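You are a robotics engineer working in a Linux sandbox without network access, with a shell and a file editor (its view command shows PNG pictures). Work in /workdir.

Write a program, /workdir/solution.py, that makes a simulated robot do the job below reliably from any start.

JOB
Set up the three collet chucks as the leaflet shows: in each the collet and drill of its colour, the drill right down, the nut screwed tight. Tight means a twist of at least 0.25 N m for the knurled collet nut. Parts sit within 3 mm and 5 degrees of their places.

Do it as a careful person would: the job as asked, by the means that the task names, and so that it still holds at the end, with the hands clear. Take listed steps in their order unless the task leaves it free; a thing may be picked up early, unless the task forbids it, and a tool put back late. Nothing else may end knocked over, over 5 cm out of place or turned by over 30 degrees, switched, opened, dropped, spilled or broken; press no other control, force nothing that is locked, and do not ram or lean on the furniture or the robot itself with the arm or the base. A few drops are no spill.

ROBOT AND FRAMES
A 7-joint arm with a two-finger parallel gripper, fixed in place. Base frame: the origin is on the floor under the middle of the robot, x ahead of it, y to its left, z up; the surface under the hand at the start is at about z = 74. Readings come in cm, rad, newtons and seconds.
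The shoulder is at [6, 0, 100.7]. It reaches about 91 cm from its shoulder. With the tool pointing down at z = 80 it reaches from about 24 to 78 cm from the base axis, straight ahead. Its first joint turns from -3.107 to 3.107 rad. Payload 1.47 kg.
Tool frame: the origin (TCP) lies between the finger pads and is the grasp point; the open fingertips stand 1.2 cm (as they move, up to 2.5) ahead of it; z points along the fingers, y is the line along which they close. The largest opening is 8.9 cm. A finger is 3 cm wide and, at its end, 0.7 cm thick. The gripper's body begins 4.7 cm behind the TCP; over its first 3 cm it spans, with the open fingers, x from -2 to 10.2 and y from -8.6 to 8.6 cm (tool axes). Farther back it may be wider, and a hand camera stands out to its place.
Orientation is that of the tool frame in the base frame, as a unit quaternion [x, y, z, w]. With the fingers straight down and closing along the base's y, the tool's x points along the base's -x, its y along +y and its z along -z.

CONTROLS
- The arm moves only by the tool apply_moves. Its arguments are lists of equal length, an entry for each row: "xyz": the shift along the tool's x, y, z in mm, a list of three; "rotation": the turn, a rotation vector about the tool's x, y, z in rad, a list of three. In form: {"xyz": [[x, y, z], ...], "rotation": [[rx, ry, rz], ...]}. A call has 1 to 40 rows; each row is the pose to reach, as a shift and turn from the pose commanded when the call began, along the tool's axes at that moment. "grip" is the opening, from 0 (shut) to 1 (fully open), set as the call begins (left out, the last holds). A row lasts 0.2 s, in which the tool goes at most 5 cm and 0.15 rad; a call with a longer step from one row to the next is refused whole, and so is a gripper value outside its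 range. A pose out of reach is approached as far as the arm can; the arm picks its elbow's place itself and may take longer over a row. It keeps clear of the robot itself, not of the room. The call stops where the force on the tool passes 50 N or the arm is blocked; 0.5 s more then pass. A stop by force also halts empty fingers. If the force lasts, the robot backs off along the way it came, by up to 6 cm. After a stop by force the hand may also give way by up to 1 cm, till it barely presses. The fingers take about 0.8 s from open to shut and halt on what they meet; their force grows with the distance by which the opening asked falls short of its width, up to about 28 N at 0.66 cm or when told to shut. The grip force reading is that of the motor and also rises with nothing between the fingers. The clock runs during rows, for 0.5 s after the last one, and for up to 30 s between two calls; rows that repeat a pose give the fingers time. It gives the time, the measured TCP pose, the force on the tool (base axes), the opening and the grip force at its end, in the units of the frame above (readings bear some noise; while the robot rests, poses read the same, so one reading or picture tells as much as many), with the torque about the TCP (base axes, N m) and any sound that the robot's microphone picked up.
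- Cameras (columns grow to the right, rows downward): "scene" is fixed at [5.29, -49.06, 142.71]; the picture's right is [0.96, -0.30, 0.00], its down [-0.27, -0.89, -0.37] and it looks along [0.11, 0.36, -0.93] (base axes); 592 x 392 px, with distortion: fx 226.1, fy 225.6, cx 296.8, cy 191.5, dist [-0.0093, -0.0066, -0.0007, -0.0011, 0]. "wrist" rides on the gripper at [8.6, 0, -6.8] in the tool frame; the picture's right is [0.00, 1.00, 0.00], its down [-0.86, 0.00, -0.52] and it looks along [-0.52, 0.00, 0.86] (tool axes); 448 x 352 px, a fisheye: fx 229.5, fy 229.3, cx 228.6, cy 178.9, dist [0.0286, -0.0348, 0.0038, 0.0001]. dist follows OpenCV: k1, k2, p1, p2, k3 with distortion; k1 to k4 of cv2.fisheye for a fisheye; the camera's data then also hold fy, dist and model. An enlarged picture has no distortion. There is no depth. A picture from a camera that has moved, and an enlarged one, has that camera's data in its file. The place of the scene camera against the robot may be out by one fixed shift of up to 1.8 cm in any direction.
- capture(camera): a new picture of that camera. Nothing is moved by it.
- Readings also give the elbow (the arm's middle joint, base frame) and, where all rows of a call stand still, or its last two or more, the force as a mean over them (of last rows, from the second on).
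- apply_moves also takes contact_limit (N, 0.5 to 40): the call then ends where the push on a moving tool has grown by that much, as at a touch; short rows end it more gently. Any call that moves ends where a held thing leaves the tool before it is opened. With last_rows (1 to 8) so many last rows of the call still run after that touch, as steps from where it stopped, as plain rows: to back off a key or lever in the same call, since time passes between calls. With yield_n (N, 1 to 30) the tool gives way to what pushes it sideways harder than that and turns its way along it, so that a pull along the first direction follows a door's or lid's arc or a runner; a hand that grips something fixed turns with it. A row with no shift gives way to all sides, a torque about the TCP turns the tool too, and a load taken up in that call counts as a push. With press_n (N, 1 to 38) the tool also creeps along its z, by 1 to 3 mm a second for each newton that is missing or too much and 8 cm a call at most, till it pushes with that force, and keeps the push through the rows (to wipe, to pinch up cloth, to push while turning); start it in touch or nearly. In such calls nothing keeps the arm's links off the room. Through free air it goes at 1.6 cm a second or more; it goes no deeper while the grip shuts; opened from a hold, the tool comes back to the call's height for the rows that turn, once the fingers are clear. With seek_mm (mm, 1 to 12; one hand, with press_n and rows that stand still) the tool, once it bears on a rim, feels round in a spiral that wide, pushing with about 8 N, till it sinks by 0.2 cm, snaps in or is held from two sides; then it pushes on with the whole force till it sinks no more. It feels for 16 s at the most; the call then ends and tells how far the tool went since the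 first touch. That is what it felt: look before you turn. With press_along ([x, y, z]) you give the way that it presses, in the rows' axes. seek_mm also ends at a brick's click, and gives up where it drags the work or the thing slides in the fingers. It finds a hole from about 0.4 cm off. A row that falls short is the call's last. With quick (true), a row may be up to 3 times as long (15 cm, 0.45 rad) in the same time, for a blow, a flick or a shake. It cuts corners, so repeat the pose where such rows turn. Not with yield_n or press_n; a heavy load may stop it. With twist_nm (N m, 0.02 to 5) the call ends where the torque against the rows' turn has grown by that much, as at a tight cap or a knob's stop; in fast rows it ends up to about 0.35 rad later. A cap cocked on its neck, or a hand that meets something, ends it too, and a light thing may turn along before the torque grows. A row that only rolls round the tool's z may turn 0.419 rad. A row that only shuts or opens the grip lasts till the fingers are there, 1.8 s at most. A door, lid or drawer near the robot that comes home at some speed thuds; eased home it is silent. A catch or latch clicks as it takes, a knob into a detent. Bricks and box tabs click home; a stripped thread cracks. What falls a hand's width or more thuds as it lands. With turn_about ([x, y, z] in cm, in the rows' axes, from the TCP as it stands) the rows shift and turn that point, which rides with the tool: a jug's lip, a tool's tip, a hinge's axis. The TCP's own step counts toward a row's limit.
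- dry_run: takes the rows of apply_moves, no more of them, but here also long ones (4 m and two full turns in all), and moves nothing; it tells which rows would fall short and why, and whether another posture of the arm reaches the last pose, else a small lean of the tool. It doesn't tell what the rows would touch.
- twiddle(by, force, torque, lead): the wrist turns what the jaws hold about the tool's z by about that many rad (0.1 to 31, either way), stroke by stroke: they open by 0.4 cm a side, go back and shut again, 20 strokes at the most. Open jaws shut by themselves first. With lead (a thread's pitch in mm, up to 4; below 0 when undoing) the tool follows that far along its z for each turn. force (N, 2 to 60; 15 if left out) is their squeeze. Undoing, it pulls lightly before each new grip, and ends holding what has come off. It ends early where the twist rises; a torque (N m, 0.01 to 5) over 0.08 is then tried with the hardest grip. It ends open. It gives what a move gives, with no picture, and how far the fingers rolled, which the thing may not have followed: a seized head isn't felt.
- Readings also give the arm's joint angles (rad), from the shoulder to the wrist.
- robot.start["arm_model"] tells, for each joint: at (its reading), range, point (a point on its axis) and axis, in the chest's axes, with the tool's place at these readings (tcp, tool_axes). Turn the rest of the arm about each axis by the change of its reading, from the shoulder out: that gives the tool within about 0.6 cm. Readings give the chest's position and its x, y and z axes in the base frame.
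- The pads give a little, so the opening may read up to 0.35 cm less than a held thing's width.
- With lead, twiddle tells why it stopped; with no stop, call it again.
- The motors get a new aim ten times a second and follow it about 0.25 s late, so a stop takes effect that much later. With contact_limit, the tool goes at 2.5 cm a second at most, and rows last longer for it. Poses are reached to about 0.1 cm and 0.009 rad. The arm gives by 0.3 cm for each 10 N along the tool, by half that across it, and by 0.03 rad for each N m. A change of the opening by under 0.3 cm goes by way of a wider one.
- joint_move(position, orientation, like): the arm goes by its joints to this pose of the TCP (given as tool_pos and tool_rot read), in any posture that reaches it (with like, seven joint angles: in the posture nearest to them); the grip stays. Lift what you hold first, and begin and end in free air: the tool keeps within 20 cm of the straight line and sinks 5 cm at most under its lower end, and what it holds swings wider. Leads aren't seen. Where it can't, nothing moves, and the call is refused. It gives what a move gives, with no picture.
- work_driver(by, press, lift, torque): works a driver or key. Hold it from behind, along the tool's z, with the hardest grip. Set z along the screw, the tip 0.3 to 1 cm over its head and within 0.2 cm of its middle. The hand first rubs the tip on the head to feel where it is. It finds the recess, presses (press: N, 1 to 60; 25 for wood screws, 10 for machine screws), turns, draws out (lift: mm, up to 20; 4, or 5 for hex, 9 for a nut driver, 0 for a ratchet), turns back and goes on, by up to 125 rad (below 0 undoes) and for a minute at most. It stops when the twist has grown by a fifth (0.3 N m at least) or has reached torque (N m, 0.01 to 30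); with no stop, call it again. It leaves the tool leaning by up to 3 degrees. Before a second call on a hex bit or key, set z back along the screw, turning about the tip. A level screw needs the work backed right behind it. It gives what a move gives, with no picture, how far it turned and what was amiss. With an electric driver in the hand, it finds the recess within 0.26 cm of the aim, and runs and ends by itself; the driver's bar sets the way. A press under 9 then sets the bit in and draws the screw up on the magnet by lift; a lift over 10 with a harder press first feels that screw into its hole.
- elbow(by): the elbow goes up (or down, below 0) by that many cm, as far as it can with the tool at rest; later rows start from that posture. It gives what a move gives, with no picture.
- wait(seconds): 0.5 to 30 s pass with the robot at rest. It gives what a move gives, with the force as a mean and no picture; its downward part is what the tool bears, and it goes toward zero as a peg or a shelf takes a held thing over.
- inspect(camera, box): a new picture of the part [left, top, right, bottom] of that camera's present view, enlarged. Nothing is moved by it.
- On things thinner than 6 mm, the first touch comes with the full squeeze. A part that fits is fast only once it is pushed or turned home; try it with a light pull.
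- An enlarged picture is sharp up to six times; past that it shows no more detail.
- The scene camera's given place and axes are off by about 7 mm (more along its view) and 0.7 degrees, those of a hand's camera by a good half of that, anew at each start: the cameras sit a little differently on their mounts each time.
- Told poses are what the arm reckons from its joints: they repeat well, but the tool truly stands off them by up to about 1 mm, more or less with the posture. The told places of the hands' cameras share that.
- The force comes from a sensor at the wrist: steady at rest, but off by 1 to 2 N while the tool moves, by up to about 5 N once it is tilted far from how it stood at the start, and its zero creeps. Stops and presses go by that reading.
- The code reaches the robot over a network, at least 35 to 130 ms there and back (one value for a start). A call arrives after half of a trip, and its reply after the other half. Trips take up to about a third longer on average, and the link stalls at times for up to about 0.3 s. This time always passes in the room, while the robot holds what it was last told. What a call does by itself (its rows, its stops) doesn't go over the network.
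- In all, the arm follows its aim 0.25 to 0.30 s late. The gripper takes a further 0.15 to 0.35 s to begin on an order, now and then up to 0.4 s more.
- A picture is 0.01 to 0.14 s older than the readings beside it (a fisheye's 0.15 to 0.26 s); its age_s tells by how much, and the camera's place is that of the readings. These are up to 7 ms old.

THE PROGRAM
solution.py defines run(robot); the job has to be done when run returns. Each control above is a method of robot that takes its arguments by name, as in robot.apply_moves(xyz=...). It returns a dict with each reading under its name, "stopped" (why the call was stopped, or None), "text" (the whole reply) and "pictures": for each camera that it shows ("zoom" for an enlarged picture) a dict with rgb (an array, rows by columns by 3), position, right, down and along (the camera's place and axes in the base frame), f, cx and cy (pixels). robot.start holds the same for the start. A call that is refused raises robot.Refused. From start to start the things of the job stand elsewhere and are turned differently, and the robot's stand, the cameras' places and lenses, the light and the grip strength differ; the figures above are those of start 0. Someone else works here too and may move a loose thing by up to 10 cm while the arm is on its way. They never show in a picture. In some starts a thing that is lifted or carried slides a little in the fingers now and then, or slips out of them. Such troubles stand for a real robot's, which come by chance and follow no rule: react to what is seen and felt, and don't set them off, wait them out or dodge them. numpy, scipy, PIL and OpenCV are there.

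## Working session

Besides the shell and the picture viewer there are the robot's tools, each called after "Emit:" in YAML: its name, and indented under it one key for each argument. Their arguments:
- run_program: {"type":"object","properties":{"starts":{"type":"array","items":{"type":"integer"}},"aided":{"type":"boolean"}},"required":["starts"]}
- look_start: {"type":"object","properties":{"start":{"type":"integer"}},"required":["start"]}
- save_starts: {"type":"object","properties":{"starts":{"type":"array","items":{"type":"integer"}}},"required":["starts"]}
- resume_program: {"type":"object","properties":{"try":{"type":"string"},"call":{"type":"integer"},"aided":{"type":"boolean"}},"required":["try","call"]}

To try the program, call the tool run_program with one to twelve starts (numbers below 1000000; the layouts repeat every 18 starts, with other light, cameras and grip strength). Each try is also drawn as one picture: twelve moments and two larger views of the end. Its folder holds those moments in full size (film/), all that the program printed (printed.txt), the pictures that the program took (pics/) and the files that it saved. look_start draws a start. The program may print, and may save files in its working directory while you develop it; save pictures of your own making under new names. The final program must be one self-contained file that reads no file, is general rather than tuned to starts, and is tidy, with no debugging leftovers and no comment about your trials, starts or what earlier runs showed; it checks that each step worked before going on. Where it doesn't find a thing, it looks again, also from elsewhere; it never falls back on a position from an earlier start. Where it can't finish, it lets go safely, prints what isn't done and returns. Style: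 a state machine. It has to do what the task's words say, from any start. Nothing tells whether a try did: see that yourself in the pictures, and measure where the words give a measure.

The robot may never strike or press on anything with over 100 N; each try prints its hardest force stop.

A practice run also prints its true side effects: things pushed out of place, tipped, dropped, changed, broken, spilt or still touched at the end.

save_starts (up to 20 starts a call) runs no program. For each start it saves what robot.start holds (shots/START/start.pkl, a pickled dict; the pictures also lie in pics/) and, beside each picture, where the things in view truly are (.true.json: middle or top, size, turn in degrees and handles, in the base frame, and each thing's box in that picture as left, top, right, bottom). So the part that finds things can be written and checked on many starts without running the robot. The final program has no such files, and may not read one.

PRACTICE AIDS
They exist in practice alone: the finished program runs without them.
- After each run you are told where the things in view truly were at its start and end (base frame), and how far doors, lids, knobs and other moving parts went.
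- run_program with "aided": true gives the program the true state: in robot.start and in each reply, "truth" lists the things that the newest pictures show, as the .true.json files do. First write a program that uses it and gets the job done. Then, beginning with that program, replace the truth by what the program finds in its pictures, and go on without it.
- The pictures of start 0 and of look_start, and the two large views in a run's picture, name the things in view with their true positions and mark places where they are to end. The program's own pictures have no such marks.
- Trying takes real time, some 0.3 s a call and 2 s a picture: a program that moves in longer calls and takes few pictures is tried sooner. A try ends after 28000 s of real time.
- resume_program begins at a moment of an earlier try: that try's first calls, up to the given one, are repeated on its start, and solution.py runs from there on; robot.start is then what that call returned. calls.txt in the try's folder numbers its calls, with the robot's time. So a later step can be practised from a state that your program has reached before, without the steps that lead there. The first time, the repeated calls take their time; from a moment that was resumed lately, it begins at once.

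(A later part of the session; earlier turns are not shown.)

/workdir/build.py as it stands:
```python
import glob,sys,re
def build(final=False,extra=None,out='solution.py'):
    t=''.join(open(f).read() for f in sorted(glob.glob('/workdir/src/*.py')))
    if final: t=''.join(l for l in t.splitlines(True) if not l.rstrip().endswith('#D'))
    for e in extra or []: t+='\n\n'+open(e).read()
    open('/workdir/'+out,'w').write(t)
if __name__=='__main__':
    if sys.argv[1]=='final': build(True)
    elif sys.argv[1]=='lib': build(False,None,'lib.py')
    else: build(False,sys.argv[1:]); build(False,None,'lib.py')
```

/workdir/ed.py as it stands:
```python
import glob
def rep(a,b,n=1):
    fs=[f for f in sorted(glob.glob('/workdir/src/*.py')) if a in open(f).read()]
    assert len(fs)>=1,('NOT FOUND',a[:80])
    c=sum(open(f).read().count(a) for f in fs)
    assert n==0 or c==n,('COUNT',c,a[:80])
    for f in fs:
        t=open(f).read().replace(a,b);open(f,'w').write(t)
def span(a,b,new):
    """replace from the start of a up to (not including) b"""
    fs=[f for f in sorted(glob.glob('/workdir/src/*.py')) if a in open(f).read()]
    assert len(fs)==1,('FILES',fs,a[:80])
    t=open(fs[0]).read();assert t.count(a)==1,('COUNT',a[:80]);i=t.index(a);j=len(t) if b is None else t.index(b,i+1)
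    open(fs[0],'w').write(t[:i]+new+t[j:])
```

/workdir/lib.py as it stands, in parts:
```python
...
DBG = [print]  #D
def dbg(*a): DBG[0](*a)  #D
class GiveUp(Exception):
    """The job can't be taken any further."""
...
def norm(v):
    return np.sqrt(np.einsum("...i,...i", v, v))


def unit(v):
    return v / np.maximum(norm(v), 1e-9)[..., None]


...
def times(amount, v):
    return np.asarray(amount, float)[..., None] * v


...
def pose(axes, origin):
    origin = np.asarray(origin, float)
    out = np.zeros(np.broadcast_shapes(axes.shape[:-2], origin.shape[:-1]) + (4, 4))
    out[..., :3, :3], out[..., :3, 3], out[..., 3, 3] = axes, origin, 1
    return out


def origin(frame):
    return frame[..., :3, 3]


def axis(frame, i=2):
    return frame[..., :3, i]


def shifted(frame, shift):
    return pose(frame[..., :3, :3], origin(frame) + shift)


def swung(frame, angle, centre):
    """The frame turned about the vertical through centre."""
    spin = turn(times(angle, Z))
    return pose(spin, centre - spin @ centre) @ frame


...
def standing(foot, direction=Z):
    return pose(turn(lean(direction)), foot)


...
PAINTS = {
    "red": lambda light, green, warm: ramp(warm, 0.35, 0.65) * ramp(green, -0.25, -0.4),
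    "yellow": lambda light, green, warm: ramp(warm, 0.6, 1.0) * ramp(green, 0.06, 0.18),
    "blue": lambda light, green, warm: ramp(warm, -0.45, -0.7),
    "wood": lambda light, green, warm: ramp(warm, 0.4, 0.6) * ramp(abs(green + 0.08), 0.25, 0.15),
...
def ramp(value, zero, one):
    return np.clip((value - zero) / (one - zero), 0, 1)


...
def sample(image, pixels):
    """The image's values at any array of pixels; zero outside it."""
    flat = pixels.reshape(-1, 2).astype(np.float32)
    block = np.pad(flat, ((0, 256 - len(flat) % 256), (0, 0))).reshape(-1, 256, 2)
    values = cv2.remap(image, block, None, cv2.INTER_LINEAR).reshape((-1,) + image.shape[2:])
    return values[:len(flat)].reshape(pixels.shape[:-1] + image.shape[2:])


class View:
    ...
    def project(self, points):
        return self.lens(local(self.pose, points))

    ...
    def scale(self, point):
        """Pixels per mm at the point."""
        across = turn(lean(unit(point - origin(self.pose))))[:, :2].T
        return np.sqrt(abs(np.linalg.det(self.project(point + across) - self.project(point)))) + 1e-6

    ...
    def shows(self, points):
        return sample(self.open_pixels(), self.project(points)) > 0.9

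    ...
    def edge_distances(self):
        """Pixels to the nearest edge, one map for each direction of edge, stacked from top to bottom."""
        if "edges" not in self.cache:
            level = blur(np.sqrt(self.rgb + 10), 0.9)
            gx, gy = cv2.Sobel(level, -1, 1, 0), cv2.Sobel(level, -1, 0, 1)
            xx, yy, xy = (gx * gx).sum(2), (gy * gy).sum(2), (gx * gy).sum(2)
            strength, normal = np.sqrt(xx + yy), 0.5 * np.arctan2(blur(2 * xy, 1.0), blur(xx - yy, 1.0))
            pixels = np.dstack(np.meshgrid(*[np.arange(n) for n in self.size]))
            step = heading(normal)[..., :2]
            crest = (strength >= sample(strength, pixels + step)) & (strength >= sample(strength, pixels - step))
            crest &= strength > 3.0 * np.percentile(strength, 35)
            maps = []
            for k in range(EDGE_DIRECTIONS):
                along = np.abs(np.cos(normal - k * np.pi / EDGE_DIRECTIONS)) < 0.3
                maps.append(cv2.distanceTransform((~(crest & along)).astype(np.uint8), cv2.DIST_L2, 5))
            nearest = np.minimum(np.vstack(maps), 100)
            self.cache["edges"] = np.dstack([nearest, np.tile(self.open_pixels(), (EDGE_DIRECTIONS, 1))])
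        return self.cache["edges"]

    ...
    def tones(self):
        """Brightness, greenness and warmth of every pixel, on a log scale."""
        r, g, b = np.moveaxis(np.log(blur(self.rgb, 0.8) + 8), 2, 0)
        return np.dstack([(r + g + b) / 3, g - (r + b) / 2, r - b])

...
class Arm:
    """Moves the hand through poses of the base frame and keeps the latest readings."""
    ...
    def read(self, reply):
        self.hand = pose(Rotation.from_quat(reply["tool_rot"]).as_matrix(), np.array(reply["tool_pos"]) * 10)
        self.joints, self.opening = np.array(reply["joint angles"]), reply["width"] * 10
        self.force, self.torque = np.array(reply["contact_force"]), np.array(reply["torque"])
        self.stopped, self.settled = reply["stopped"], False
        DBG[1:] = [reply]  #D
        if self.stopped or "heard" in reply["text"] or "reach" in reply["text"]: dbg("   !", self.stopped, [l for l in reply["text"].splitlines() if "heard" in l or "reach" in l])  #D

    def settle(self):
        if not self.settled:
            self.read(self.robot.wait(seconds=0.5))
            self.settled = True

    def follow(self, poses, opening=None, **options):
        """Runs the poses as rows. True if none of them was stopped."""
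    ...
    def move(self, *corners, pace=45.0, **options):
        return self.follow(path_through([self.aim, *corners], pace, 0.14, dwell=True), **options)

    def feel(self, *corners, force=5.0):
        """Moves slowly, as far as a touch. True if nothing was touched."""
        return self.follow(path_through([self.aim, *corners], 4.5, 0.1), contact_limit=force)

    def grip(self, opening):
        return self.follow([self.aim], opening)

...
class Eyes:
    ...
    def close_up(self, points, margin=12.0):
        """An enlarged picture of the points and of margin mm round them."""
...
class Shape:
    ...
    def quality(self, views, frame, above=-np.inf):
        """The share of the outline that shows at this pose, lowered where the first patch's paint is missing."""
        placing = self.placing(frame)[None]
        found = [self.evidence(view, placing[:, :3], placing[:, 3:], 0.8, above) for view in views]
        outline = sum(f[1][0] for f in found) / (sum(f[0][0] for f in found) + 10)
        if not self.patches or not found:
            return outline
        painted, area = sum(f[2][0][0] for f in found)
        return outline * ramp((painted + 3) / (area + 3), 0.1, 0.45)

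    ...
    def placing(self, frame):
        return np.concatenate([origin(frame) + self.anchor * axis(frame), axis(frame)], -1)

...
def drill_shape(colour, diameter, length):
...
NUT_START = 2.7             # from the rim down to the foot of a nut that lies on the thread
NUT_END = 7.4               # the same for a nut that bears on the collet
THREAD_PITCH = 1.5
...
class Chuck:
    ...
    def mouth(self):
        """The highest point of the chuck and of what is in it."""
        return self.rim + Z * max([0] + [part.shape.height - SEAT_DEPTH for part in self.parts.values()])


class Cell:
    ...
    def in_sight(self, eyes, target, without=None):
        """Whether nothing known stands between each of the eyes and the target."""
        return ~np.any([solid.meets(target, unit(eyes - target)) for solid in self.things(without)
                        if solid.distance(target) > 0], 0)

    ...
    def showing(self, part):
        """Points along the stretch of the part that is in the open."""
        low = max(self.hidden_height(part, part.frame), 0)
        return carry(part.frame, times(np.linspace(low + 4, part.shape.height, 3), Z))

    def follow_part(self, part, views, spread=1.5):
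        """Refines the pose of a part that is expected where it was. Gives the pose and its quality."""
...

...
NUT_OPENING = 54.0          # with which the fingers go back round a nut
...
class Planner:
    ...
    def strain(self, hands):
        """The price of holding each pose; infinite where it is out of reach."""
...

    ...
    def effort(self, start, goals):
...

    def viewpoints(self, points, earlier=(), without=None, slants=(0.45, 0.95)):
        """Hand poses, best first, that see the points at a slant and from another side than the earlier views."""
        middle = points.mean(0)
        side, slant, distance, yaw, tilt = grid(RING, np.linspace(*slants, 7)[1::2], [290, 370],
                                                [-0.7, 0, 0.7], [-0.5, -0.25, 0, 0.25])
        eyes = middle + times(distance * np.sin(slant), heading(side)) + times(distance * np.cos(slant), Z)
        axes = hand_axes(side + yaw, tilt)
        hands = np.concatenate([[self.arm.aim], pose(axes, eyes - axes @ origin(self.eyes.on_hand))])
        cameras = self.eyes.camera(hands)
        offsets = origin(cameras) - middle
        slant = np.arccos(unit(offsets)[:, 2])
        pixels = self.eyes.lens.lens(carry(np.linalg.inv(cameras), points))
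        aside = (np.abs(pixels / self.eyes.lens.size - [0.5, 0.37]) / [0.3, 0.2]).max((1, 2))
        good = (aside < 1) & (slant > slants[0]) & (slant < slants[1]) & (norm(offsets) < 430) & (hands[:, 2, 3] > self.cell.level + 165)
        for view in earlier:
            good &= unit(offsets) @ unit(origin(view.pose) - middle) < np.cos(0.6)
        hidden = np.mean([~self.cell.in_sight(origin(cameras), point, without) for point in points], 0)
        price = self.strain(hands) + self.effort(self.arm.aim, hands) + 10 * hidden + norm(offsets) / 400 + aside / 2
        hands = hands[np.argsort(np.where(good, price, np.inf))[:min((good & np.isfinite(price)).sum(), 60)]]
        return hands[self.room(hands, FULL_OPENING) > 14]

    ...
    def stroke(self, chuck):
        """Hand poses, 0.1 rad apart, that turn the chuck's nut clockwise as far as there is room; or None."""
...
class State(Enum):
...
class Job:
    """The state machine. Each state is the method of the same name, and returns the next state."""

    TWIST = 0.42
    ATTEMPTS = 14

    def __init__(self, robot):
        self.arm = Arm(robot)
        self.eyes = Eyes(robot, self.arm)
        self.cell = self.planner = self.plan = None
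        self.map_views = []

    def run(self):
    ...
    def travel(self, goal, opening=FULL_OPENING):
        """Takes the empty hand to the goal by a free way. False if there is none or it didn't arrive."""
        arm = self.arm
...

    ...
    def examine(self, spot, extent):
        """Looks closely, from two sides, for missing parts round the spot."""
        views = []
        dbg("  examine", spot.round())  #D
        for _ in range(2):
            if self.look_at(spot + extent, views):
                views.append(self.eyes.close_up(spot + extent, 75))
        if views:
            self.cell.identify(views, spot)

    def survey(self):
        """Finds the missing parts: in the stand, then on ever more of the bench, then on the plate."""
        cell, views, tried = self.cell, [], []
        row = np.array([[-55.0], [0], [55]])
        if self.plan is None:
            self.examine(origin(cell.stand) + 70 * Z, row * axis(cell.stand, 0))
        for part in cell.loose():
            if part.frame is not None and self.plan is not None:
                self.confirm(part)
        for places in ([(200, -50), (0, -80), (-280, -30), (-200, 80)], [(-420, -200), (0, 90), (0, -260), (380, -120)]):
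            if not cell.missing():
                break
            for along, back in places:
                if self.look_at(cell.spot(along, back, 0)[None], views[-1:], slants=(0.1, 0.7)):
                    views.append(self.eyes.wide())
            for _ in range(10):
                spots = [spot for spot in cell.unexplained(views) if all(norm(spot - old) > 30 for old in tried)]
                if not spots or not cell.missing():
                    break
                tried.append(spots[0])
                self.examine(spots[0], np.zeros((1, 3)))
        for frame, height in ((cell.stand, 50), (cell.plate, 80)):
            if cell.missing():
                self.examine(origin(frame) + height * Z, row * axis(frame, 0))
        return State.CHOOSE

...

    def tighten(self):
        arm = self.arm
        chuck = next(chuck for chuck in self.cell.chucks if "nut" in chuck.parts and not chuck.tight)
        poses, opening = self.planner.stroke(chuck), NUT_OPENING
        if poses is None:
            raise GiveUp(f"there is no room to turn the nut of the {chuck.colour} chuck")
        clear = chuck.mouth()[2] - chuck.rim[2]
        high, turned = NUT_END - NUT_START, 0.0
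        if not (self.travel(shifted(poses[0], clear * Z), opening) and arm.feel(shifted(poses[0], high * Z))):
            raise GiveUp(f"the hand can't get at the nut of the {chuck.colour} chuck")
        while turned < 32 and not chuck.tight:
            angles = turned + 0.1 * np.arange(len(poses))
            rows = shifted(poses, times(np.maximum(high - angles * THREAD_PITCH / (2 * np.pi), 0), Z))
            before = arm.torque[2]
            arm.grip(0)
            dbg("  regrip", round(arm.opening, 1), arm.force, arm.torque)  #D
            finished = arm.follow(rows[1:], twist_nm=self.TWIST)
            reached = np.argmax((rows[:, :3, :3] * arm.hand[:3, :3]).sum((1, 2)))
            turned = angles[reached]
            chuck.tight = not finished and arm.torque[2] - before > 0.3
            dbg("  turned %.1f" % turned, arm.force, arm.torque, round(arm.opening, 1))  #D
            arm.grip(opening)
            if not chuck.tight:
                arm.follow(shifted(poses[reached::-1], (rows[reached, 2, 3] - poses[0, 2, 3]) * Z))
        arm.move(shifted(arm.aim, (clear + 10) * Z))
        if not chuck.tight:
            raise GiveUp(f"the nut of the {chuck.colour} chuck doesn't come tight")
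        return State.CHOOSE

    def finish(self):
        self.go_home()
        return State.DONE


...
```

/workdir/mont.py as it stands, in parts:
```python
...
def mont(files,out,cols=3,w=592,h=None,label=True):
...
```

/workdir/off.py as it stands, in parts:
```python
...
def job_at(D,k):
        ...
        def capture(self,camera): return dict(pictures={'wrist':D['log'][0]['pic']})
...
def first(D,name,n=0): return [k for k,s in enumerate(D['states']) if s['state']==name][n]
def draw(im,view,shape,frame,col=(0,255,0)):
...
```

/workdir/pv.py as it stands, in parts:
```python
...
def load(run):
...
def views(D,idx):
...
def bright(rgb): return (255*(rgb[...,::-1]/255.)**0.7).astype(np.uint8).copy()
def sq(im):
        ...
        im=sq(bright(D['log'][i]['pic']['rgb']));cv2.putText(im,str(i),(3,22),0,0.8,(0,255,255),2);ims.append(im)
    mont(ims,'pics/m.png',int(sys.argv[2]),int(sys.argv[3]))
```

Emit:
run_program:
  starts: [2,0,7]

```text
start 2: the program ran to its end; ended at 3061 s after 1978 calls; force stops 0; side effects: none; picture: runs/017_start2/film.png
truly, at the start (base frame, cm): red-banded collet middle [39.3, -18.7, 76.0], turned -141.0 degrees; red-banded drill middle [14.8, -81.6, 79.3], turned -106.0 degrees; yellow-banded collet middle [56.2, -23.2, 76.0], turned 65.0 degrees; yellow-banded drill middle [17.8, -71.0, 79.9], turned -106.0 degrees; blue-banded collet middle [25.1, -28.9, 76.0], turned -133.0 degrees; blue-banded drill middle [16.3, -76.3, 80.4], turned -106.0 degrees; knurled collet nut middle [47.9, -37.7, 75.4], turned -165.0 degrees; knurled collet nut middle [54.6, -30.9, 75.4], turned 103.0 degrees; knurled collet nut middle [70.0, -24.8, 75.4], turned 77.0 degrees
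truly, at the end (base frame, cm): red-banded collet middle [38.8, -47.5, 83.2], turned -164.0 degrees; yellow-banded collet middle [33.3, -53.0, 83.2], turned 30.0 degrees; yellow-banded drill middle [33.3, -53.1, 86.5], turned -93.0 degrees; blue-banded collet middle [27.8, -58.6, 83.2], turned -148.0 degrees; blue-banded drill middle [16.3, -76.3, 80.4], turned -106.0 degrees; knurled collet nut middle [47.9, -37.7, 75.4], turned -165.0 degrees; knurled collet nut middle [54.6, -30.9, 75.4], turned 103.0 degrees; knurled collet nut middle [70.0, -24.8, 75.4], turned 77.0 degrees; drill stand middle [16.3, -76.3, 75.6], turned -106.0 degrees; leaflet middle [45.9, -73.8, 87.3], turned -136.0 degrees
EXC GiveUp("the drill won't go into the blue chuck")

start 0: the program ran to its end; ended at 645 s after 473 calls; force stops 0; side effects: none; picture: runs/017_start0/film.png
truly, at the start (base frame, cm): red-banded collet middle [36.6, -42.4, 76.0], turned 51.0 degrees; red-banded drill middle [7.9, -71.7, 79.3], turned -116.0 degrees; yellow-banded collet middle [50.7, -38.7, 76.0], turned 19.0 degrees; yellow-banded drill middle [12.8, -61.9, 79.9], turned -116.0 degrees; blue-banded collet middle [34.4, -47.5, 76.0], turned -54.0 degrees; blue-banded drill middle [10.3, -66.8, 80.4], turned -116.0 degrees; knurled collet nut middle [46.9, -61.2, 75.4], turned 89.0 degrees; knurled collet nut middle [51.3, -48.7, 75.4], turned 22.0 degrees; knurled collet nut middle [64.5, -35.3, 75.4], turned -102.0 degrees
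truly, at the end (base frame, cm): red-banded collet middle [38.8, -54.6, 83.2], turned 53.0 degrees; red-banded drill middle [38.8, -54.6, 85.9], turned -81.0 degrees; yellow-banded collet middle [33.2, -60.1, 83.2], turned -2.0 degrees; yellow-banded drill middle [33.3, -60.1, 86.5], turned -99.0 degrees; blue-banded collet middle [27.7, -65.6, 83.2], turned -64.0 degrees; blue-banded drill middle [10.4, -66.7, 80.4], turned -116.0 degrees; knurled collet nut middle [46.9, -61.2, 75.4], turned 89.0 degrees; knurled collet nut middle [51.3, -48.7, 75.4], turned 22.0 degrees; knurled collet nut middle [64.5, -35.3, 75.4], turned -102.0 degrees; drill stand middle [10.4, -66.7, 75.6], turned -116.0 degrees
EXC GiveUp("the drill won't go into the blue chuck")

start 7: the program ran to its end; ended at 540 s after 292 calls; force stops 0; side effects: none; picture: runs/017_start7/film.png
truly, at the start (base frame, cm): red-banded collet middle [51.8, 24.6, 76.0], turned 120.0 degrees; red-banded drill middle [56.7, -31.5, 79.3], turned -94.0 degrees; yellow-banded collet middle [47.5, 29.9, 76.0], turned -47.0 degrees; yellow-banded drill middle [57.5, -20.6, 79.9], turned -94.0 degrees; blue-banded collet middle [53.2, 18.4, 76.0], turned -56.0 degrees; blue-banded drill middle [57.1, -26.1, 80.4], turned -94.0 degrees; knurled collet nut middle [71.3, 3.7, 75.4], turned -45.0 degrees; knurled collet nut middle [69.7, 26.9, 75.4], turned 89.0 degrees; knurled collet nut middle [79.9, 34.4, 75.4], turned -79.0 degrees; drill stand middle [57.1, -26.1, 75.6], turned -94.0 degrees
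truly, at the end (base frame, cm): red-banded collet middle [61.0, 8.8, 83.2], turned 104.0 degrees; red-banded drill middle [61.0, 8.7, 85.9], turned -56.0 degrees; yellow-banded collet middle [61.0, 1.0, 83.2], turned -86.0 degrees; yellow-banded drill middle [61.0, 0.9, 86.5], turned -69.0 degrees; blue-banded collet middle [61.0, -6.8, 83.2], turned -79.0 degrees; blue-banded drill middle [61.0, -6.8, 87.0], turned -81.0 degrees; knurled collet nut middle [61.0, 8.8, 84.3], turned -66.0 degrees; knurled collet nut middle [69.7, 26.9, 75.4], turned 89.0 degrees; knurled collet nut middle [79.9, 34.4, 75.4], turned -79.0 degrees; leaflet middle [91.1, 6.8, 87.3], turned -91.0 degrees; drill stand middle [57.1, -25.9, 75.6], turned -94.0 degrees
EXC GiveUp("the nut of the red chuck doesn't come tight")
```

```bash
cd /workdir; cat > sh.sh <<'E'
#!/bin/bash
# sh.sh RUN from to : compact debug
sed -e 's/stopped in row [0-9]*: the force on the tool changed.*/touch/' -e 's/; the commanded pose.*//' -e 's/  */ /g' -e 's/\[ /[/g' runs/$1/dbg.txt | grep -v -E '! touch|CARRY|PLACE|CHECK|CHOOSE' | awk -v a=$2 -v b=$3 '$1>=a && $1<=b' | cut -c1-${4:-150}
E
chmod +x sh.sh; ./sh.sh 017_start7 100 460; tail -1 runs/017_start7/dbg.txt
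```

```text
 102.6 p30 pregrasp [0.2 0.1 0.1] q 0.92
 107.2 p30 gripped 25.2 [0.5 -0.2 0.4] [-0.5 -0.2 0.2]
 110.9 p31 inhand [0.4 0. -0.2] [-0.009 0. 0. ] q 0.87
 113.9 p31 down [0.1 0.6 0. ] [0.4 -0.2 -0.1] 25.2
 119.1 p32 confirm red collet [-0. 0.7 0.2] q 0.91
 119.1 p32 plan False 14 0 4.4 grip [0. 0. 52.] pick [-0. -0. -1.2] place [0. 0. -1.32] 3
 119.1 p32 GRASP yellow collet
 122.4 p33 pregrasp [0. 0.6 0.2] q 0.93
 127.0 p33 gripped 25.6 [-0.1 0. -0.1] [-0.1 -0. 0.4]
 131.4 p34 inhand [0.5 -0. -0.2] [-0.01 -0.001 0. ] q 0.90
 134.5 p34 down [0.2 -0.2 0.6] [0.2 0. 0.2] 25.6
 139.6 p35 confirm yellow collet [-0.3 0.1 0.1] q 0.93
 139.6 p35 plan False 14 0 4.4 grip [0. 0. 52.] pick [0. 0. -1.77] place [0. 0. -1.72] 3
 139.6 p35 GRASP blue collet
 142.8 p36 pregrasp [0.2 0.2 0. ] q 0.92
 147.3 p36 gripped 26.0 [-0.1 -0.2 0.2] [-0.1 0.8 0.3]
 151.4 p37 inhand [1.2 0.1 0.2] [-0.012 -0.001 0. ] q 0.89
 154.4 p37 down [0.1 -0.2 -0.1] [-0.5 -0.3 0.3] 26.0
 159.3 p38 confirm blue collet [-0.1 -0.1 0. ] q 0.92
 162.8 p38 plan False 14 0 1.1 grip [0. 0. 88.] pick [-0.02 -0.02 -1.73] place [0. 0. -1.71] 4
 162.8 p38 GRASP red drill
 166.7 p39 pregrasp [-1.2 0.7 0.1] q 0.77
 171.2 p39 gripped 8.0 [-0.1 0.1 0.4] [0.1 0.3 -0.2]
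 176.5 p40 inhand [-0.1 0.1 0.7] [-0. -0.001 0. ] q 0.76
 180.7 p40 down [0.3 0.2 -1.3] [-1.2 1. 3.2] 8.0
 186.2 p41 confirm red drill [-0.1 -0.3 -0. ] q 0.73
 186.2 p41 plan False 14 0 1.1 grip [0. 0. 100.] pick [-0.01 -0. -1.67] place [0. 0. -1.59] 3
 186.2 p41 GRASP yellow drill
 190.7 p42 pregrasp [0.3 -0.4 -0.1] q 0.77
 196.1 p42 gripped 9.9 [0.3 -0.3 0.4] [0. 0. -0.6]
 200.2 p43 inhand [-0.6 0. -0. ] [-0.001 -0. 0. ] q 0.81
 204.6 p43 down [-0.2 0.2 -0.8] [0.5 -0.2 0.8] 9.9
 210.1 p44 confirm yellow drill [-0.2 -0.9 -0. ] q 0.70
 210.1 p44 plan False 14 0 1.0 grip [0. 0. 109.] pick [-0.01 0. -1.63] place [0. 0. -1.72] 3
 210.1 p44 GRASP blue drill
 214.5 p45 pregrasp [-0.6 -0.3 0.1] q 0.79
 219.7 p45 gripped 12.0 [0.1 -0.1 0.2] [0.5 -0.8 -0.7]
 223.5 p46 inhand [-0.9 0.3 -0.3] [-0.003 -0. 0. ] q 0.77
 227.7 p46 down [0.5 -0.2 -0.7] [-0.9 0. 3.7] 12.0
 233.4 p47 confirm blue drill [-0.3 -0.7 0. ] q 0.78
 233.4 p47 plan False 14 5 3.0 grip [0. 0. 33.] pick [-0. 0. 0.31] place [0. 0. 0.38] 4
 233.4 p47 GRASP nut
 239.7 p48 pregrasp [0.4 -0.1 -0.2] q 0.92
 244.9 p48 gripped 46.1 [0.3 -0.3 0.6] [-0.4 -0.1 -0.4]
 249.3 p49 inhand [-0.2 0.1 0.5] [0.012 -0.001 0. ] q 0.90
 254.4 p49 down [-0.2 -0.2 -1.1] [0.7 0.2 -1.4] 46.1
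 259.3 p50 confirm nut [0.1 -0.1 -0.2] q 0.83
 259.3 p50 TIGHTEN nut
 259.3 p50 stroke 24 0 2.7 [600.25 95.64 853.08 -0.29 -0.33 2.25] [-0.01 0.44 -0.13] gap 8.8
 269.1 p50 regrip 45.6 [3.2 0.1 0.8] [0.08 0.09 0. ]
 274.5 p50 turned 2.4 [-3.4 -1.5 1.2] [-0.13 0.15 0.08] 45.6
 283.3 p50 regrip 45.6 [0. -0.2 0.6] [0.08 -0.04 0. ]
 288.7 p50 turned 4.8 [-0.6 2.1 0.6] [-0.3 -0.05 -0.01] 45.6
 297.3 p50 regrip 46.1 [0.2 -0.4 0.7] [0.12 0.03 0.02]
 302.7 p50 turned 7.2 [-0.1 -0.7 3.3] [-0.01 -0.01 0.02] 46.1
 311.7 p50 regrip 46.1 [2.9 0.2 0.5] [0.1 0.05 0.02]
 317.1 p50 turned 9.6 [-0.2 0.4 3.3] [-0.06 -0.05 0.04] 46.1
 325.9 p50 regrip 45.6 [0.1 -0.4 0.7] [0.14 0.02 0.01]
 331.3 p50 turned 12.0 [0.1 2. 0.4] [-0.23 -0.08 -0.05] 45.6
 340.2 p50 regrip 45.6 [3. -0.3 1.8] [0.12 -0.01 0.01]
 345.6 p50 turned 14.4 [0.2 1. 3.2] [0. -0.05 -0.02] 45.6
 354.5 p50 regrip 45.2 [3.1 0.1 0.5] [0.13 0.09 0.06]
 359.9 p50 turned 16.8 [-0.4 1. 0.1] [0.1 -0.15 -0.02] 45.2
 368.8 p50 regrip 45.2 [-0.2 2.3 0.5] [0.11 0.06 0.07]
 374.2 p50 turned 19.2 [0.7 2.4 0.5] [0.04 -0.05 0.37] 45.2
 383.0 p50 regrip 45.2 [4.8 1.5 0.7] [0.2 -0.03 0.08]
 384.4 p50 ! stopped in row 3: the torque grew by the amount asked
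 384.4 p50 turned 19.4 [1.5 0.4 0.1] [0.17 0.12 -0.14] 45.6
 389.3 p50 regrip 45.6 [1.6 0.3 0.3] [0.12 0.07 0.04]
 396.7 p50 turned 21.8 [-1.6 2.1 0.8] [0.05 0.03 0.23] 46.1
 405.5 p50 regrip 46.1 [-1.7 -1.7 0.7] [0.38 -0.32 0.15]
 406.8 p50 ! stopped in row 3: the torque grew by the amount asked
 406.8 p50 turned 22.0 [1.2 -0.4 0.2] [0.07 0. -0.14] 45.2
 411.0 p50 regrip 46.1 [0.7 -0.4 3.2] [-0.2 0.34 -0.21]
 412.3 p50 ! stopped in row 3: the torque grew by the amount asked
 412.3 p50 turned 22.2 [0.5 0.1 1.4] [0.07 0. -0.08] 45.2
 416.5 p50 regrip 46.1 [1.6 0.5 0.3] [0.03 0.01 0.02]
 417.8 p50 ! stopped in row 3: the torque grew by the amount asked
 417.8 p50 turned 22.4 [-0.2 0.7 0.4] [0.11 0.09 -0.07] 45.2
 422.2 p50 regrip 46.1 [0.5 -0.6 0.5] [0.41 -0.27 0.24]
 429.6 p50 turned 24.8 [-5.7 1.8 2.4] [-0.22 0.07 0.35] 46.1
 439.7 p50 regrip 46.1 [1.7 0.3 0.6] [0.27 -0.01 0.11]
 441.2 p50 ! stopped in row 3: the torque grew by the amount asked
 441.2 p50 turned 25.0 [0. 0.2 0.5] [0.11 -0.02 -0.05] 45.2
 445.6 p50 regrip 46.1 [0.4 2.5 0.4] [0.35 -0.19 0.25]
 453.0 p50 turned 27.4 [-0.6 2.5 0.3] [-0.06 -0.04 0.3 ] 46.1
 539.6 p50 real 322 cpu 17
```

```bash
cd /workdir && ./sh.sh 017_start0 45 70 | head -20; echo; ./sh.sh 017_start2 45 70 | head -12; grep -n "GRASP red drill" runs/017_start2/dbg.txt
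```

```text
 58.1 p17 examine [516. -485. 743.]
 64.5 p19 fit nut [513.6 -485.8 740.2] [-0. 0. 1.] q 0.89
 64.5 p19 examine [346. -473. 767.]

 48.9 p15 cal 30 0.32 [332.8 -531.1 740.1] [0.8 0.9 -3.9]
 48.9 p15 leaflet [392. -673. 740.] -2.37 0.93
 48.9 p15 stand [164. -769. 740.] 1.31 0.65
 48.9 p15 SURVEY 
 48.9 p15 examine [164. -769. 810.]
 60.8 p17 fit red drill [149.1 -817. 746.1] [-0.01 0. 1. ] q 0.71
 60.8 p17 fit yellow drill [178.8 -711.2 746.1] [-0.01 -0. 1. ] q 0.70
 60.8 p17 fit blue drill [163.5 -764.4 746.1] [-0. 0. 1.] q 0.47
 60.8 p17 fit blue drill [172.4 -829.4 763.8] [0.23 0.92 -0.32] q 0.08
 60.8 p17 fit blue collet [152.7 -753.6 809.5] [-0.05 -0.44 -0.9 ] q 0.00
70: 250.0 p56 GRASP red drill
```

```bash
cd /workdir && ./sh.sh 017_start2 250 305 | head -14; echo; ./sh.sh 017_start0 0 58 | tail -8; grep "fit blue drill" runs/017_start[02]/dbg.txt | awk '$NF>0.3{printf "%s %s; ",$3,$NF}' | cut -c1-400; grep -n "" runs/017_start7/calls.txt | awk '/ 36[0-9]\./' | cut -c1-150; tail -qn1 runs/017_start[02]/dbg.txt
cat > t12.py <<'E'
from off import *
ims=[]
for run,idx,f in(('017_start2',[16,17],[163.5,-764.4,746]),('017_start0',[12,13],[104,-667.5,746])):
    D=load(run)
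    sh=drill_shape('blue',12,116)
    for v in views(D,idx):
        im=bright(v.rgb);ims.append(sq(im.copy()))
        e=v.edge_distances()[...,0].reshape(12,*im.shape[:2]).min(0)==0;im[e]=(0,0,255)
        ims.append(sq(draw(im,v,sh,standing(np.array(f)))));print(sh.quality([v],standing(np.array(f)),26))
mont(ims,'pics/m.png',4,400)
E
python3 t12.py
```

```text
 250.0 p56 confirm blue collet [-0.2 -0.7 -0. ] q 0.92
 250.0 p56 plan False 14 0 4.0 grip [-17. 0. 78.] pick [-0.71 -0.78 0.66] place [-0.27 -1.01 0.64] 4
 250.0 p56 GRASP red drill
 256.0 p57 pregrasp [-0.9 -0.1 -0. ] q 0.57
 260.4 p57 gripped 8.0 [-0.8 -4.8 -3.3] [-0.5 0.1 -1.4]
 266.0 p58 inhand [1.1 0.1 -0.7] [0.003 -0. 0.005] q 0.39
 270.6 p58 down [0.4 0. 0.2] [-1. -4.3 -2.1] 8.0
 276.7 p59 confirm red drill [1.2 0.3 -0. ] q 0.73
 280.8 p59 plan False 14 0 1.6 grip [-5. 0. 99.] pick [-0.18 -0.2 0.59] place [-0.13 -0.23 0.49] 3
 280.8 p59 GRASP yellow drill
 285.6 p60 pregrasp [-0.3 -0.1 0. ] q 0.79
 290.9 p60 gripped 10.0 [0. -1.1 -0.8] [-0.2 -0. -0.3]
 295.2 p61 inhand [-0.9 0.3 -0.4] [0.002 -0.001 0. ] q 0.70
 299.5 p61 down [0.3 -0.5 -0.4] [-0.7 -0.3 1.9] 10.0

 43.6 p13 fit red drill [79.8 -716.9 746.2] [0. 0. 1.] q 0.39
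 43.6 p13 fit red drill [137.2 -631. 930.8] [-0.21 -0.59 -0.78] q 0.00
 43.6 p13 fit yellow drill [80.7 -672.9 841.2] [-0.08 -0.87 -0.49] q 0.25
 43.6 p13 fit yellow drill [128.6 -618.5 746.2] [-0. 0.01 1. ] q 0.55
 43.6 p13 fit blue drill [104.5 -667.1 746.2] [-0.01 -0. 1. ] q 0.12
 43.6 p13 fit blue drill [104.8 -653.9 860.5] [-0.44 -0.39 -0.81] q 0.01
 43.6 p13 fit red collet [76.8 -718.9 807.6] [0.37 -0.03 -0.93] q 0.00
 43.6 p13 fit yellow collet [66.2 -683.8 832.4] [0.34 -0.81 -0.47] q 0.19
p156 0.72; p17 0.47; p47 0.56; p114 0.63; p157 0.67; p196 0.69; fit 0.78; fit 0.59; fit 0.70; fit 0.77; fit 0.62; fit 0.68; fit 0.79; fit 0.63; fit 0.69; fit 0.67; fit 0.70; 
214:214 361.3 s apply_moves
215:215 367.1 s apply_moves
216:216 368.8 s apply_moves
 644.8 p156 real 357 cpu 37
3060.4 p684 real 1511 cpu 113
0.30744442
0.6292876
0.0
0.37711418
```

View /workdir/pics/m.png

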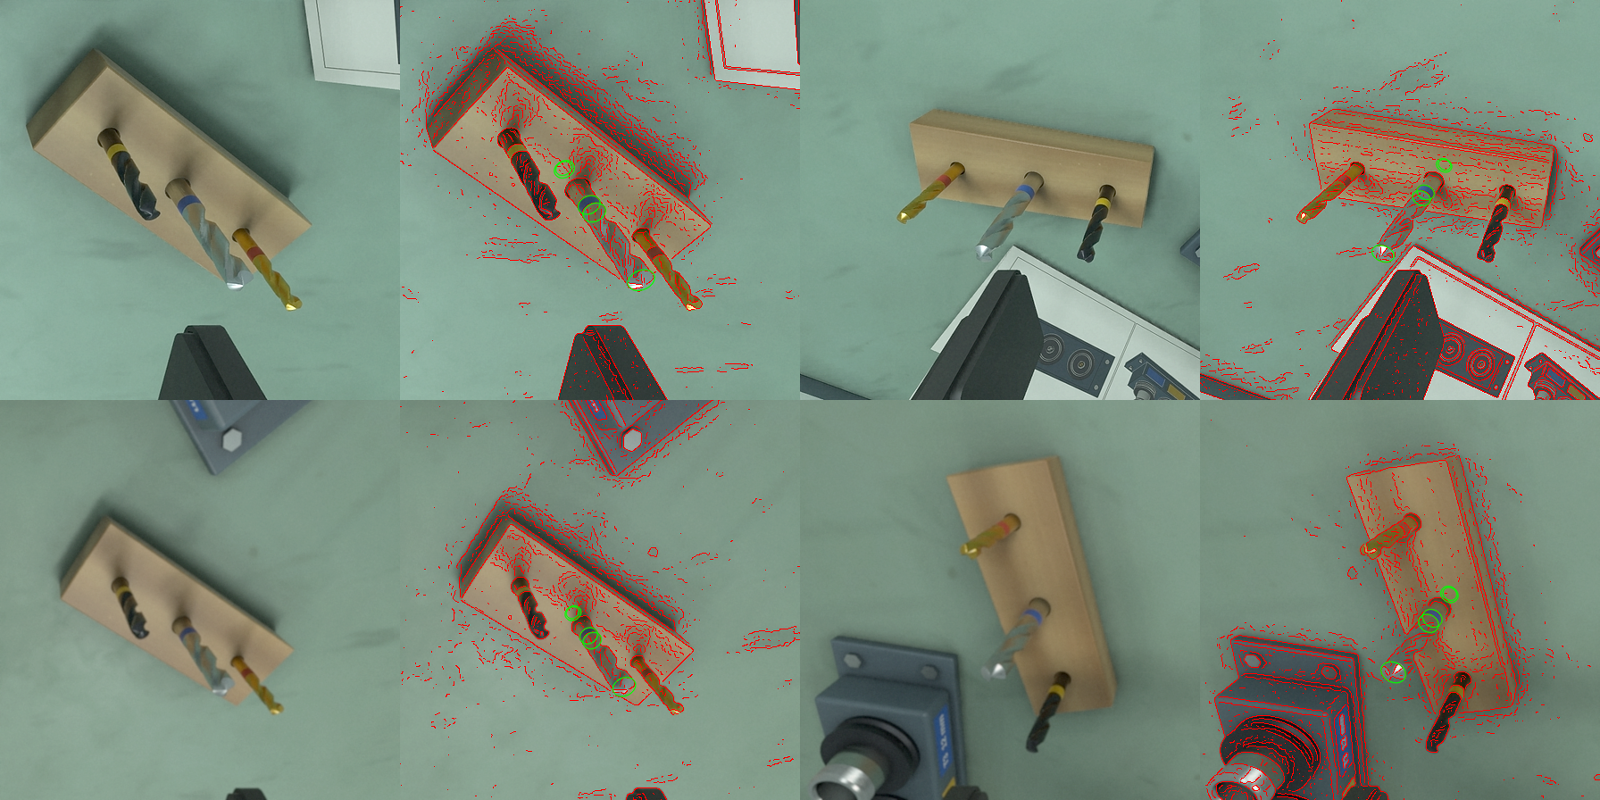

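```bash
cd /workdir && cat > t13.py <<'E'
from off import *
from collections import defaultdict
R=defaultdict(list)
TR={'017_start2':[[149,-817],[178.7,-711.3],[163.5,-764.4]],'016_start2':[[149,-817],[178.7,-711.3],[163.5,-764.4]],'017_start0':[[79.8,-716.9],[128.6,-618.5],[104.3,-667.2]],'017_start7':[[567,-315],[575,-206],[571,-261]]}
for run,T in TR.items():
    D=load(run);j=job_at(D,first(D,'CHOOSE'));c=j.cell
    end=[s['npic'] for s in D['states'] if s['state']=='CARRY' and s['plan']['part']==3]+[35]
    for i in range(D['states'][first(D,'SURVEY')]['npic'],end[0]):
        v=views(D,[i])[0]
        if v.fisheye: continue
        for p,xy in zip(c.parts[3:6],T):
            p.frame=standing(np.r_[xy,746.]);a=origin(p.frame)+48*Z
            if not v.shows(c.showing(p)).all() or not c.in_sight(origin(v.pose),a,p): continue
            f,q=c.follow_part(p,[v]);a=p.shape.placing(f)[:3];e=origin(v.pose)-a
            t=sample(v.tones()-v.tone,v.project(a+unit(e*[1,1,0])*p.shape.radius+times([0,-11,11],Z)))
            R[p.colour].append((run[-1],i,'sl %.2f sc %.1f q %.2f'%(np.arccos(unit(e)[2]),v.scale(a),q),t[0],t[1,1:],t[2,1:]))
for k in R:
    print(k)
    for r in sorted(R[k],key=lambda r:r[2][-4:])[:9]:print('  ',*r)
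E
python3 t13.py; cat > x1.py <<'E'
def run(robot):
    import pickle
    np.set_printoptions(suppress=True,precision=2,linewidth=200)
    DBG[0]=lambda *a:print(*a)
    arm=Arm.__new__(Arm);arm.robot=robot;arm.read(robot.start);arm.aim,arm.doubt=arm.hand,Arm.SCATTER
    c=np.array([610.,87.8,0])
    def tw(): return arm.torque[2]+np.cross(origin(arm.hand)-c,arm.force)[2]/1000
    def yaw(): return [(t['yaw'],t['foot_top_z'][0]) for t in robot.capture(camera='wrist')['truth'] if 'nut' in t['name'] and t['centre'][2]>80]
    H=arm.aim;print('open',tw(),yaw());arm.grip(0);print('shut',tw(),DBG[1]['grasp_force'],yaw())
    arm.follow(swung(H,-np.arange(1,15)*0.1,c));print(1.4,'%.2f'%tw(),yaw())
    for a in np.arange(1.5,2.75,0.1):
        arm.follow([swung(H,-a,c)]);t=tw();arm.settle();print('%.1f %.2f %.2f'%(a,t,tw()),arm.opening,yaw())
    arm.grip(54);print('open',tw(),yaw())
E
python3 build.py x1.py
```

```text
red
   0 12 sl 0.66 sc 1.7 q 0.29 [-1.05 -0.44  1.43] [0.36 2.06] [0.36 1.98]
   0 49 sl 0.61 sc 2.2 q 0.43 [-1.07 -0.44  1.39] [0.31 2.01] [0.41 2.01]
   7 16 sl 0.53 sc 2.0 q 0.47 [-0.69 -0.42  1.32] [0.21 1.68] [0.31 1.69]
   2 57 sl 0.19 sc 6.7 q 0.56 [-0.55 -0.33  1.11] [-0.01  0.9 ] [0.31 1.81]
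   7 17 sl 0.55 sc 2.0 q 0.58 [-0.64 -0.52  1.34] [0.29 1.86] [0.3  1.71]
   0 13 sl 0.42 sc 2.1 q 0.63 [-0.53 -0.46  1.37] [0.11 1.45] [0.24 1.65]
   2 16 sl 0.76 sc 2.1 q 0.67 [-0.93 -0.48  1.33] [0.46 2.27] [0.43 2.06]
   2 17 sl 0.73 sc 1.8 q 0.69 [-0.74 -0.52  1.34] [0.43 2.18] [0.27 1.44]
   0 39 sl 0.64 sc 2.8 q 0.69 [-0.82 -0.49  1.32] [0.38 2.1 ] [0.33 1.57]
yellow
   0 12 sl 0.37 sc 1.8 q 0.52 [-0.58  0.26  1.34] [-0.03  0.82] [-0.06  0.13]
   0 49 sl 0.55 sc 1.8 q 0.53 [-0.75  0.47  1.79] [-0.08  0.83] [-0.11  0.47]
   7 16 sl 0.56 sc 1.6 q 0.56 [-0.26  0.46  1.8 ] [-0.08  0.74] [-0.07  0.06]
   0 13 sl 0.62 sc 1.7 q 0.57 [-0.67  0.57  2.01] [-0.06  0.82] [-0.07  0.02]
   7 17 sl 0.80 sc 1.9 q 0.60 [-0.58  0.58  2.03] [-0.06  0.8 ] [-0.06  0.02]
   0 48 sl 0.38 sc 2.2 q 0.61 [-0.55  0.31  1.44] [-0.04  0.78] [-0.09  0.38]
   2 17 sl 0.60 sc 1.6 q 0.64 [-0.31  0.59  2.03] [-0.09  0.71] [-0.08  0.41]
   2 47 sl 0.54 sc 2.4 q 0.72 [-0.35  0.55  1.98] [-0.07  0.69] [-0.09  0.47]
   2 16 sl 0.54 sc 2.2 q 0.73 [-0.65  0.44  1.72] [-0.05  0.78] [-0.07  0.02]
blue
   0 12 sl 0.52 sc 1.7 q 0.00 [-0.78 -0.31 -0.46] [-0.06  0.69] [-0.07  0.7 ]
   0 48 sl 0.56 sc 2.0 q 0.00 [-0.79 -0.3  -0.49] [-0.06  0.69] [-0.07  0.69]
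   0 49 sl 0.56 sc 2.0 q 0.11 [-0.86 -0.29 -0.7 ] [-0.06  0.82] [-0.06  0.21]
   7 16 sl 0.52 sc 1.8 q 0.21 [-0.4  -0.3  -0.67] [-0.06  0.71] [-0.07  0.32]
   2 16 sl 0.66 sc 2.1 q 0.34 [-0.75 -0.28 -0.56] [-0.06  0.68] [-0.08  0.68]
   2 46 sl 0.57 sc 3.1 q 0.38 [-0.86 -0.28 -0.56] [-0.05  0.72] [-0.05  0.73]
   0 13 sl 0.51 sc 1.9 q 0.40 [-0.44 -0.28 -0.82] [-0.06  0.67] [-0.08  0.54]
   0 39 sl 0.53 sc 3.1 q 0.56 [-0.54 -0.28 -0.67] [-0.04  0.71] [-0.08  0.05]
   7 17 sl 0.69 sc 1.9 q 0.60 [-0.53 -0.24 -0.93] [-0.06  0.68] [-0.07  0.59]
```

Emit:
resume_program:
  try: "017_start7"
  call: 215
  aided: true

```text
start 7: the program ran to its end; ended at 399 s after 46 calls; force stops 0; side effects: none; picture: runs/018_start7/film.png
truly, at the start (base frame, cm): red-banded collet middle [51.8, 24.6, 76.0], turned 120.0 degrees; red-banded drill middle [56.7, -31.5, 79.3], turned -94.0 degrees; yellow-banded collet middle [47.5, 29.9, 76.0], turned -47.0 degrees; yellow-banded drill middle [57.5, -20.6, 79.9], turned -94.0 degrees; blue-banded collet middle [53.2, 18.4, 76.0], turned -56.0 degrees; blue-banded drill middle [57.1, -26.1, 80.4], turned -94.0 degrees; knurled collet nut middle [71.3, 3.7, 75.4], turned -45.0 degrees; knurled collet nut middle [69.7, 26.9, 75.4], turned 89.0 degrees; knurled collet nut middle [79.9, 34.4, 75.4], turned -79.0 degrees; drill stand middle [57.1, -26.1, 75.6], turned -94.0 degrees
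truly, at the end (base frame, cm): red-banded drill middle [61.0, 8.7, 85.9], turned -56.0 degrees; yellow-banded collet middle [61.0, 1.0, 83.2], turned -86.0 degrees; yellow-banded drill middle [61.0, 0.9, 86.5], turned -69.0 degrees; blue-banded collet middle [61.0, -6.8, 83.2], turned -79.0 degrees; blue-banded drill middle [61.0, -6.8, 87.0], turned -81.0 degrees; knurled collet nut middle [61.0, 8.8, 84.3], turned -60.0 degrees; knurled collet nut middle [69.7, 26.9, 75.4], turned 89.0 degrees; leaflet middle [91.1, 6.8, 87.3], turned -91.0 degrees; drill stand middle [57.1, -25.9, 75.6], turned -94.0 degrees
open 0.004200000000000001 [(80.0, 82.9)]
shut 0.00868 27.7 [(81.0, 82.9)]
1.4 0.01 [(1.0, 82.9)]
1.5 0.02 0.03 45.199999999999996 [(-5.0, 82.9)]
1.6 0.02 0.00 45.199999999999996 [(-11.0, 82.9)]
1.7 -0.00 0.00 45.199999999999996 [(-17.0, 82.9)]
1.8 0.03 -0.01 45.199999999999996 [(-23.0, 82.9)]
1.9 0.02 0.02 45.199999999999996 [(-28.0, 82.9)]
2.0 0.00 -0.01 45.199999999999996 [(-34.0, 82.9)]
2.1 0.08 0.04 45.199999999999996 [(-39.0, 82.9)]
2.2 0.18 0.18 45.199999999999996 [(-45.0, 82.9)]
2.3 0.30 0.24 45.199999999999996 [(-51.0, 82.9)]
2.4 0.37 0.32 45.199999999999996 [(-54.0, 82.9)]
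2.5 0.47 0.35 45.199999999999996 [(-59.0, 82.9)]
2.6 0.52 0.48 45.599999999999994 [(-60.0, 82.9)]
2.7 0.34 0.42 46.1 [(-60.0, 82.9)]
open -0.002270000000000009 [(-60.0, 82.9)]
```

```bash
cd /workdir && cat > e8.py <<'E'
from ed import *
rep('ramp(warm, 0.35, 0.65) * ramp(green, -0.25, -0.4)','ramp(warm, 0.35, 0.65) * ramp(green, -0.19, -0.32)')
rep('''ramp(warm, -0.45, -0.7),''','''ramp(warm, -0.2, -0.35) * ramp(warm + 1.5 * green, -0.68, -0.9),''')
rep('(area + 3), 0.1, 0.45)','(area + 3), 0.08, 0.35)')
rep('crest &= strength > 3.0 * np.percentile(strength, 35)','crest &= strength > max(3.0 * np.percentile(strength, 35), 1.0)')
rep('slants=(0.45, 0.95)):','ideal=0.75):')
rep('np.linspace(*slants, 7)[1::2]','[0.3, 0.5, 0.75]')
rep('(slant > slants[0]) & (slant < slants[1]) & ','')
rep('''        price = self.strain(hands) + self.effort(self.arm.aim, hands) + 10 * hidden + norm(offsets) / 400 + aside / 2
''','''        price = self.strain(hands) + self.effort(self.arm.aim, hands) + 10 * hidden
        price += norm(offsets) / 300 + aside / 2 + 3 * np.abs(slant - ideal)
''')
rep('slants=(0.1, 0.7)','ideal=0.4')
rep('self.eyes.close_up(spot + extent, 75)','self.eyes.close_up(spot + extent, 70 if len(extent) == 1 else 50)')
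span('''    def tighten(self):''','''    def finish(self):''','''    def twist(self, chuck):
        """The torque in N m that the hand feels about the chuck's axis."""
        return self.arm.torque[2] + np.cross(origin(self.arm.hand) - chuck.rim, self.arm.force)[2] / 1000

    def tighten(self):
        """Runs the nut down in long strokes, then turns it in short steps till the wrist reads enough twist."""
        arm = self.arm
        chuck = next(chuck for chuck in self.cell.chucks if "nut" in chuck.parts and not chuck.tight)
        poses, clear = self.planner.stroke(chuck), chuck.mouth() - chuck.rim
        high, turned, twists = NUT_END - NUT_START, 0.0, []
        if poses is None or not (self.travel(shifted(poses[0], clear), NUT_OPENING) and arm.feel(shifted(poses[0], high * Z))):
            raise GiveUp(f"the hand can't get at the nut of the {chuck.colour} chuck")
        while turned < 32 and len(twists) < 15 and max(twists, default=0) < self.AIMED_TWIST:
            angles = turned + 0.1 * np.arange(len(poses))
            rows = shifted(poses, times(np.maximum(high - angles * THREAD_PITCH / (2 * np.pi), 0), Z))
            zero, step = self.twist(chuck), 0
            arm.grip(0)
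            if not twists:
                snug = not arm.follow(rows[1:], twist_nm=0.2) or self.twist(chuck) - zero > 0.12
                step = np.argmax((rows[:, :3, :3] * arm.hand[:3, :3]).sum((1, 2)))
                twists += [0.0] if snug else []
            while 0 < len(twists) < 15 and max(twists) < self.AIMED_TWIST and step + 1 < len(rows):
                step += 1
                arm.follow([rows[step]])
                twists.append(self.twist(chuck) - zero)
            if len(twists) > 4 and max(twists) < 0.12:
                twists = []
            turned = angles[step]
            dbg("  turned %.1f" % turned, arm.force, "%.2f" % zero, np.round(twists, 2), round(arm.opening, 1))  #D
            arm.grip(NUT_OPENING)
            if max(twists, default=0) < self.AIMED_TWIST:
                arm.follow(shifted(poses[step::-1], (rows[step, 2, 3] - poses[0, 2, 3]) * Z))
        arm.move(shifted(arm.aim, clear))
        chuck.tight = max(twists, default=0) > self.LEAST_TWIST
        if not chuck.tight:
            raise GiveUp(f"the nut of the {chuck.colour} chuck doesn't come tight")
        return State.CHOOSE

''')
rep('''    TWIST = 0.42
''','''    AIMED_TWIST, LEAST_TWIST = 0.35, 0.27
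''')
E
python3 e8.py; python3 build.py dev.py; sed -i 's/\[:9\]/[:3]/' t13.py; python3 t13.py
```

```text
red
   0 12 sl 0.66 sc 1.7 q 0.54 [-1.04 -0.42  1.44] [0.36 2.06] [0.36 1.95]
   7 17 sl 0.55 sc 2.0 q 0.58 [-0.64 -0.52  1.34] [0.3  1.89] [0.29 1.69]
   0 49 sl 0.61 sc 2.2 q 0.59 [-1.07 -0.44  1.4 ] [0.31 2.01] [0.41 2.01]
yellow
   0 12 sl 0.37 sc 1.8 q 0.52 [-0.58  0.26  1.34] [-0.03  0.82] [-0.06  0.13]
   0 49 sl 0.55 sc 1.8 q 0.53 [-0.75  0.47  1.79] [-0.08  0.83] [-0.11  0.47]
   7 16 sl 0.56 sc 1.6 q 0.56 [-0.26  0.46  1.8 ] [-0.08  0.74] [-0.07  0.06]
blue
   0 12 sl 0.52 sc 1.7 q 0.30 [-0.78 -0.3  -0.46] [-0.06  0.7 ] [-0.07  0.7 ]
   0 13 sl 0.51 sc 1.9 q 0.57 [-0.44 -0.28 -0.82] [-0.06  0.67] [-0.08  0.52]
   7 17 sl 0.69 sc 1.9 q 0.61 [-0.53 -0.24 -0.93] [-0.06  0.68] [-0.07  0.57]
```

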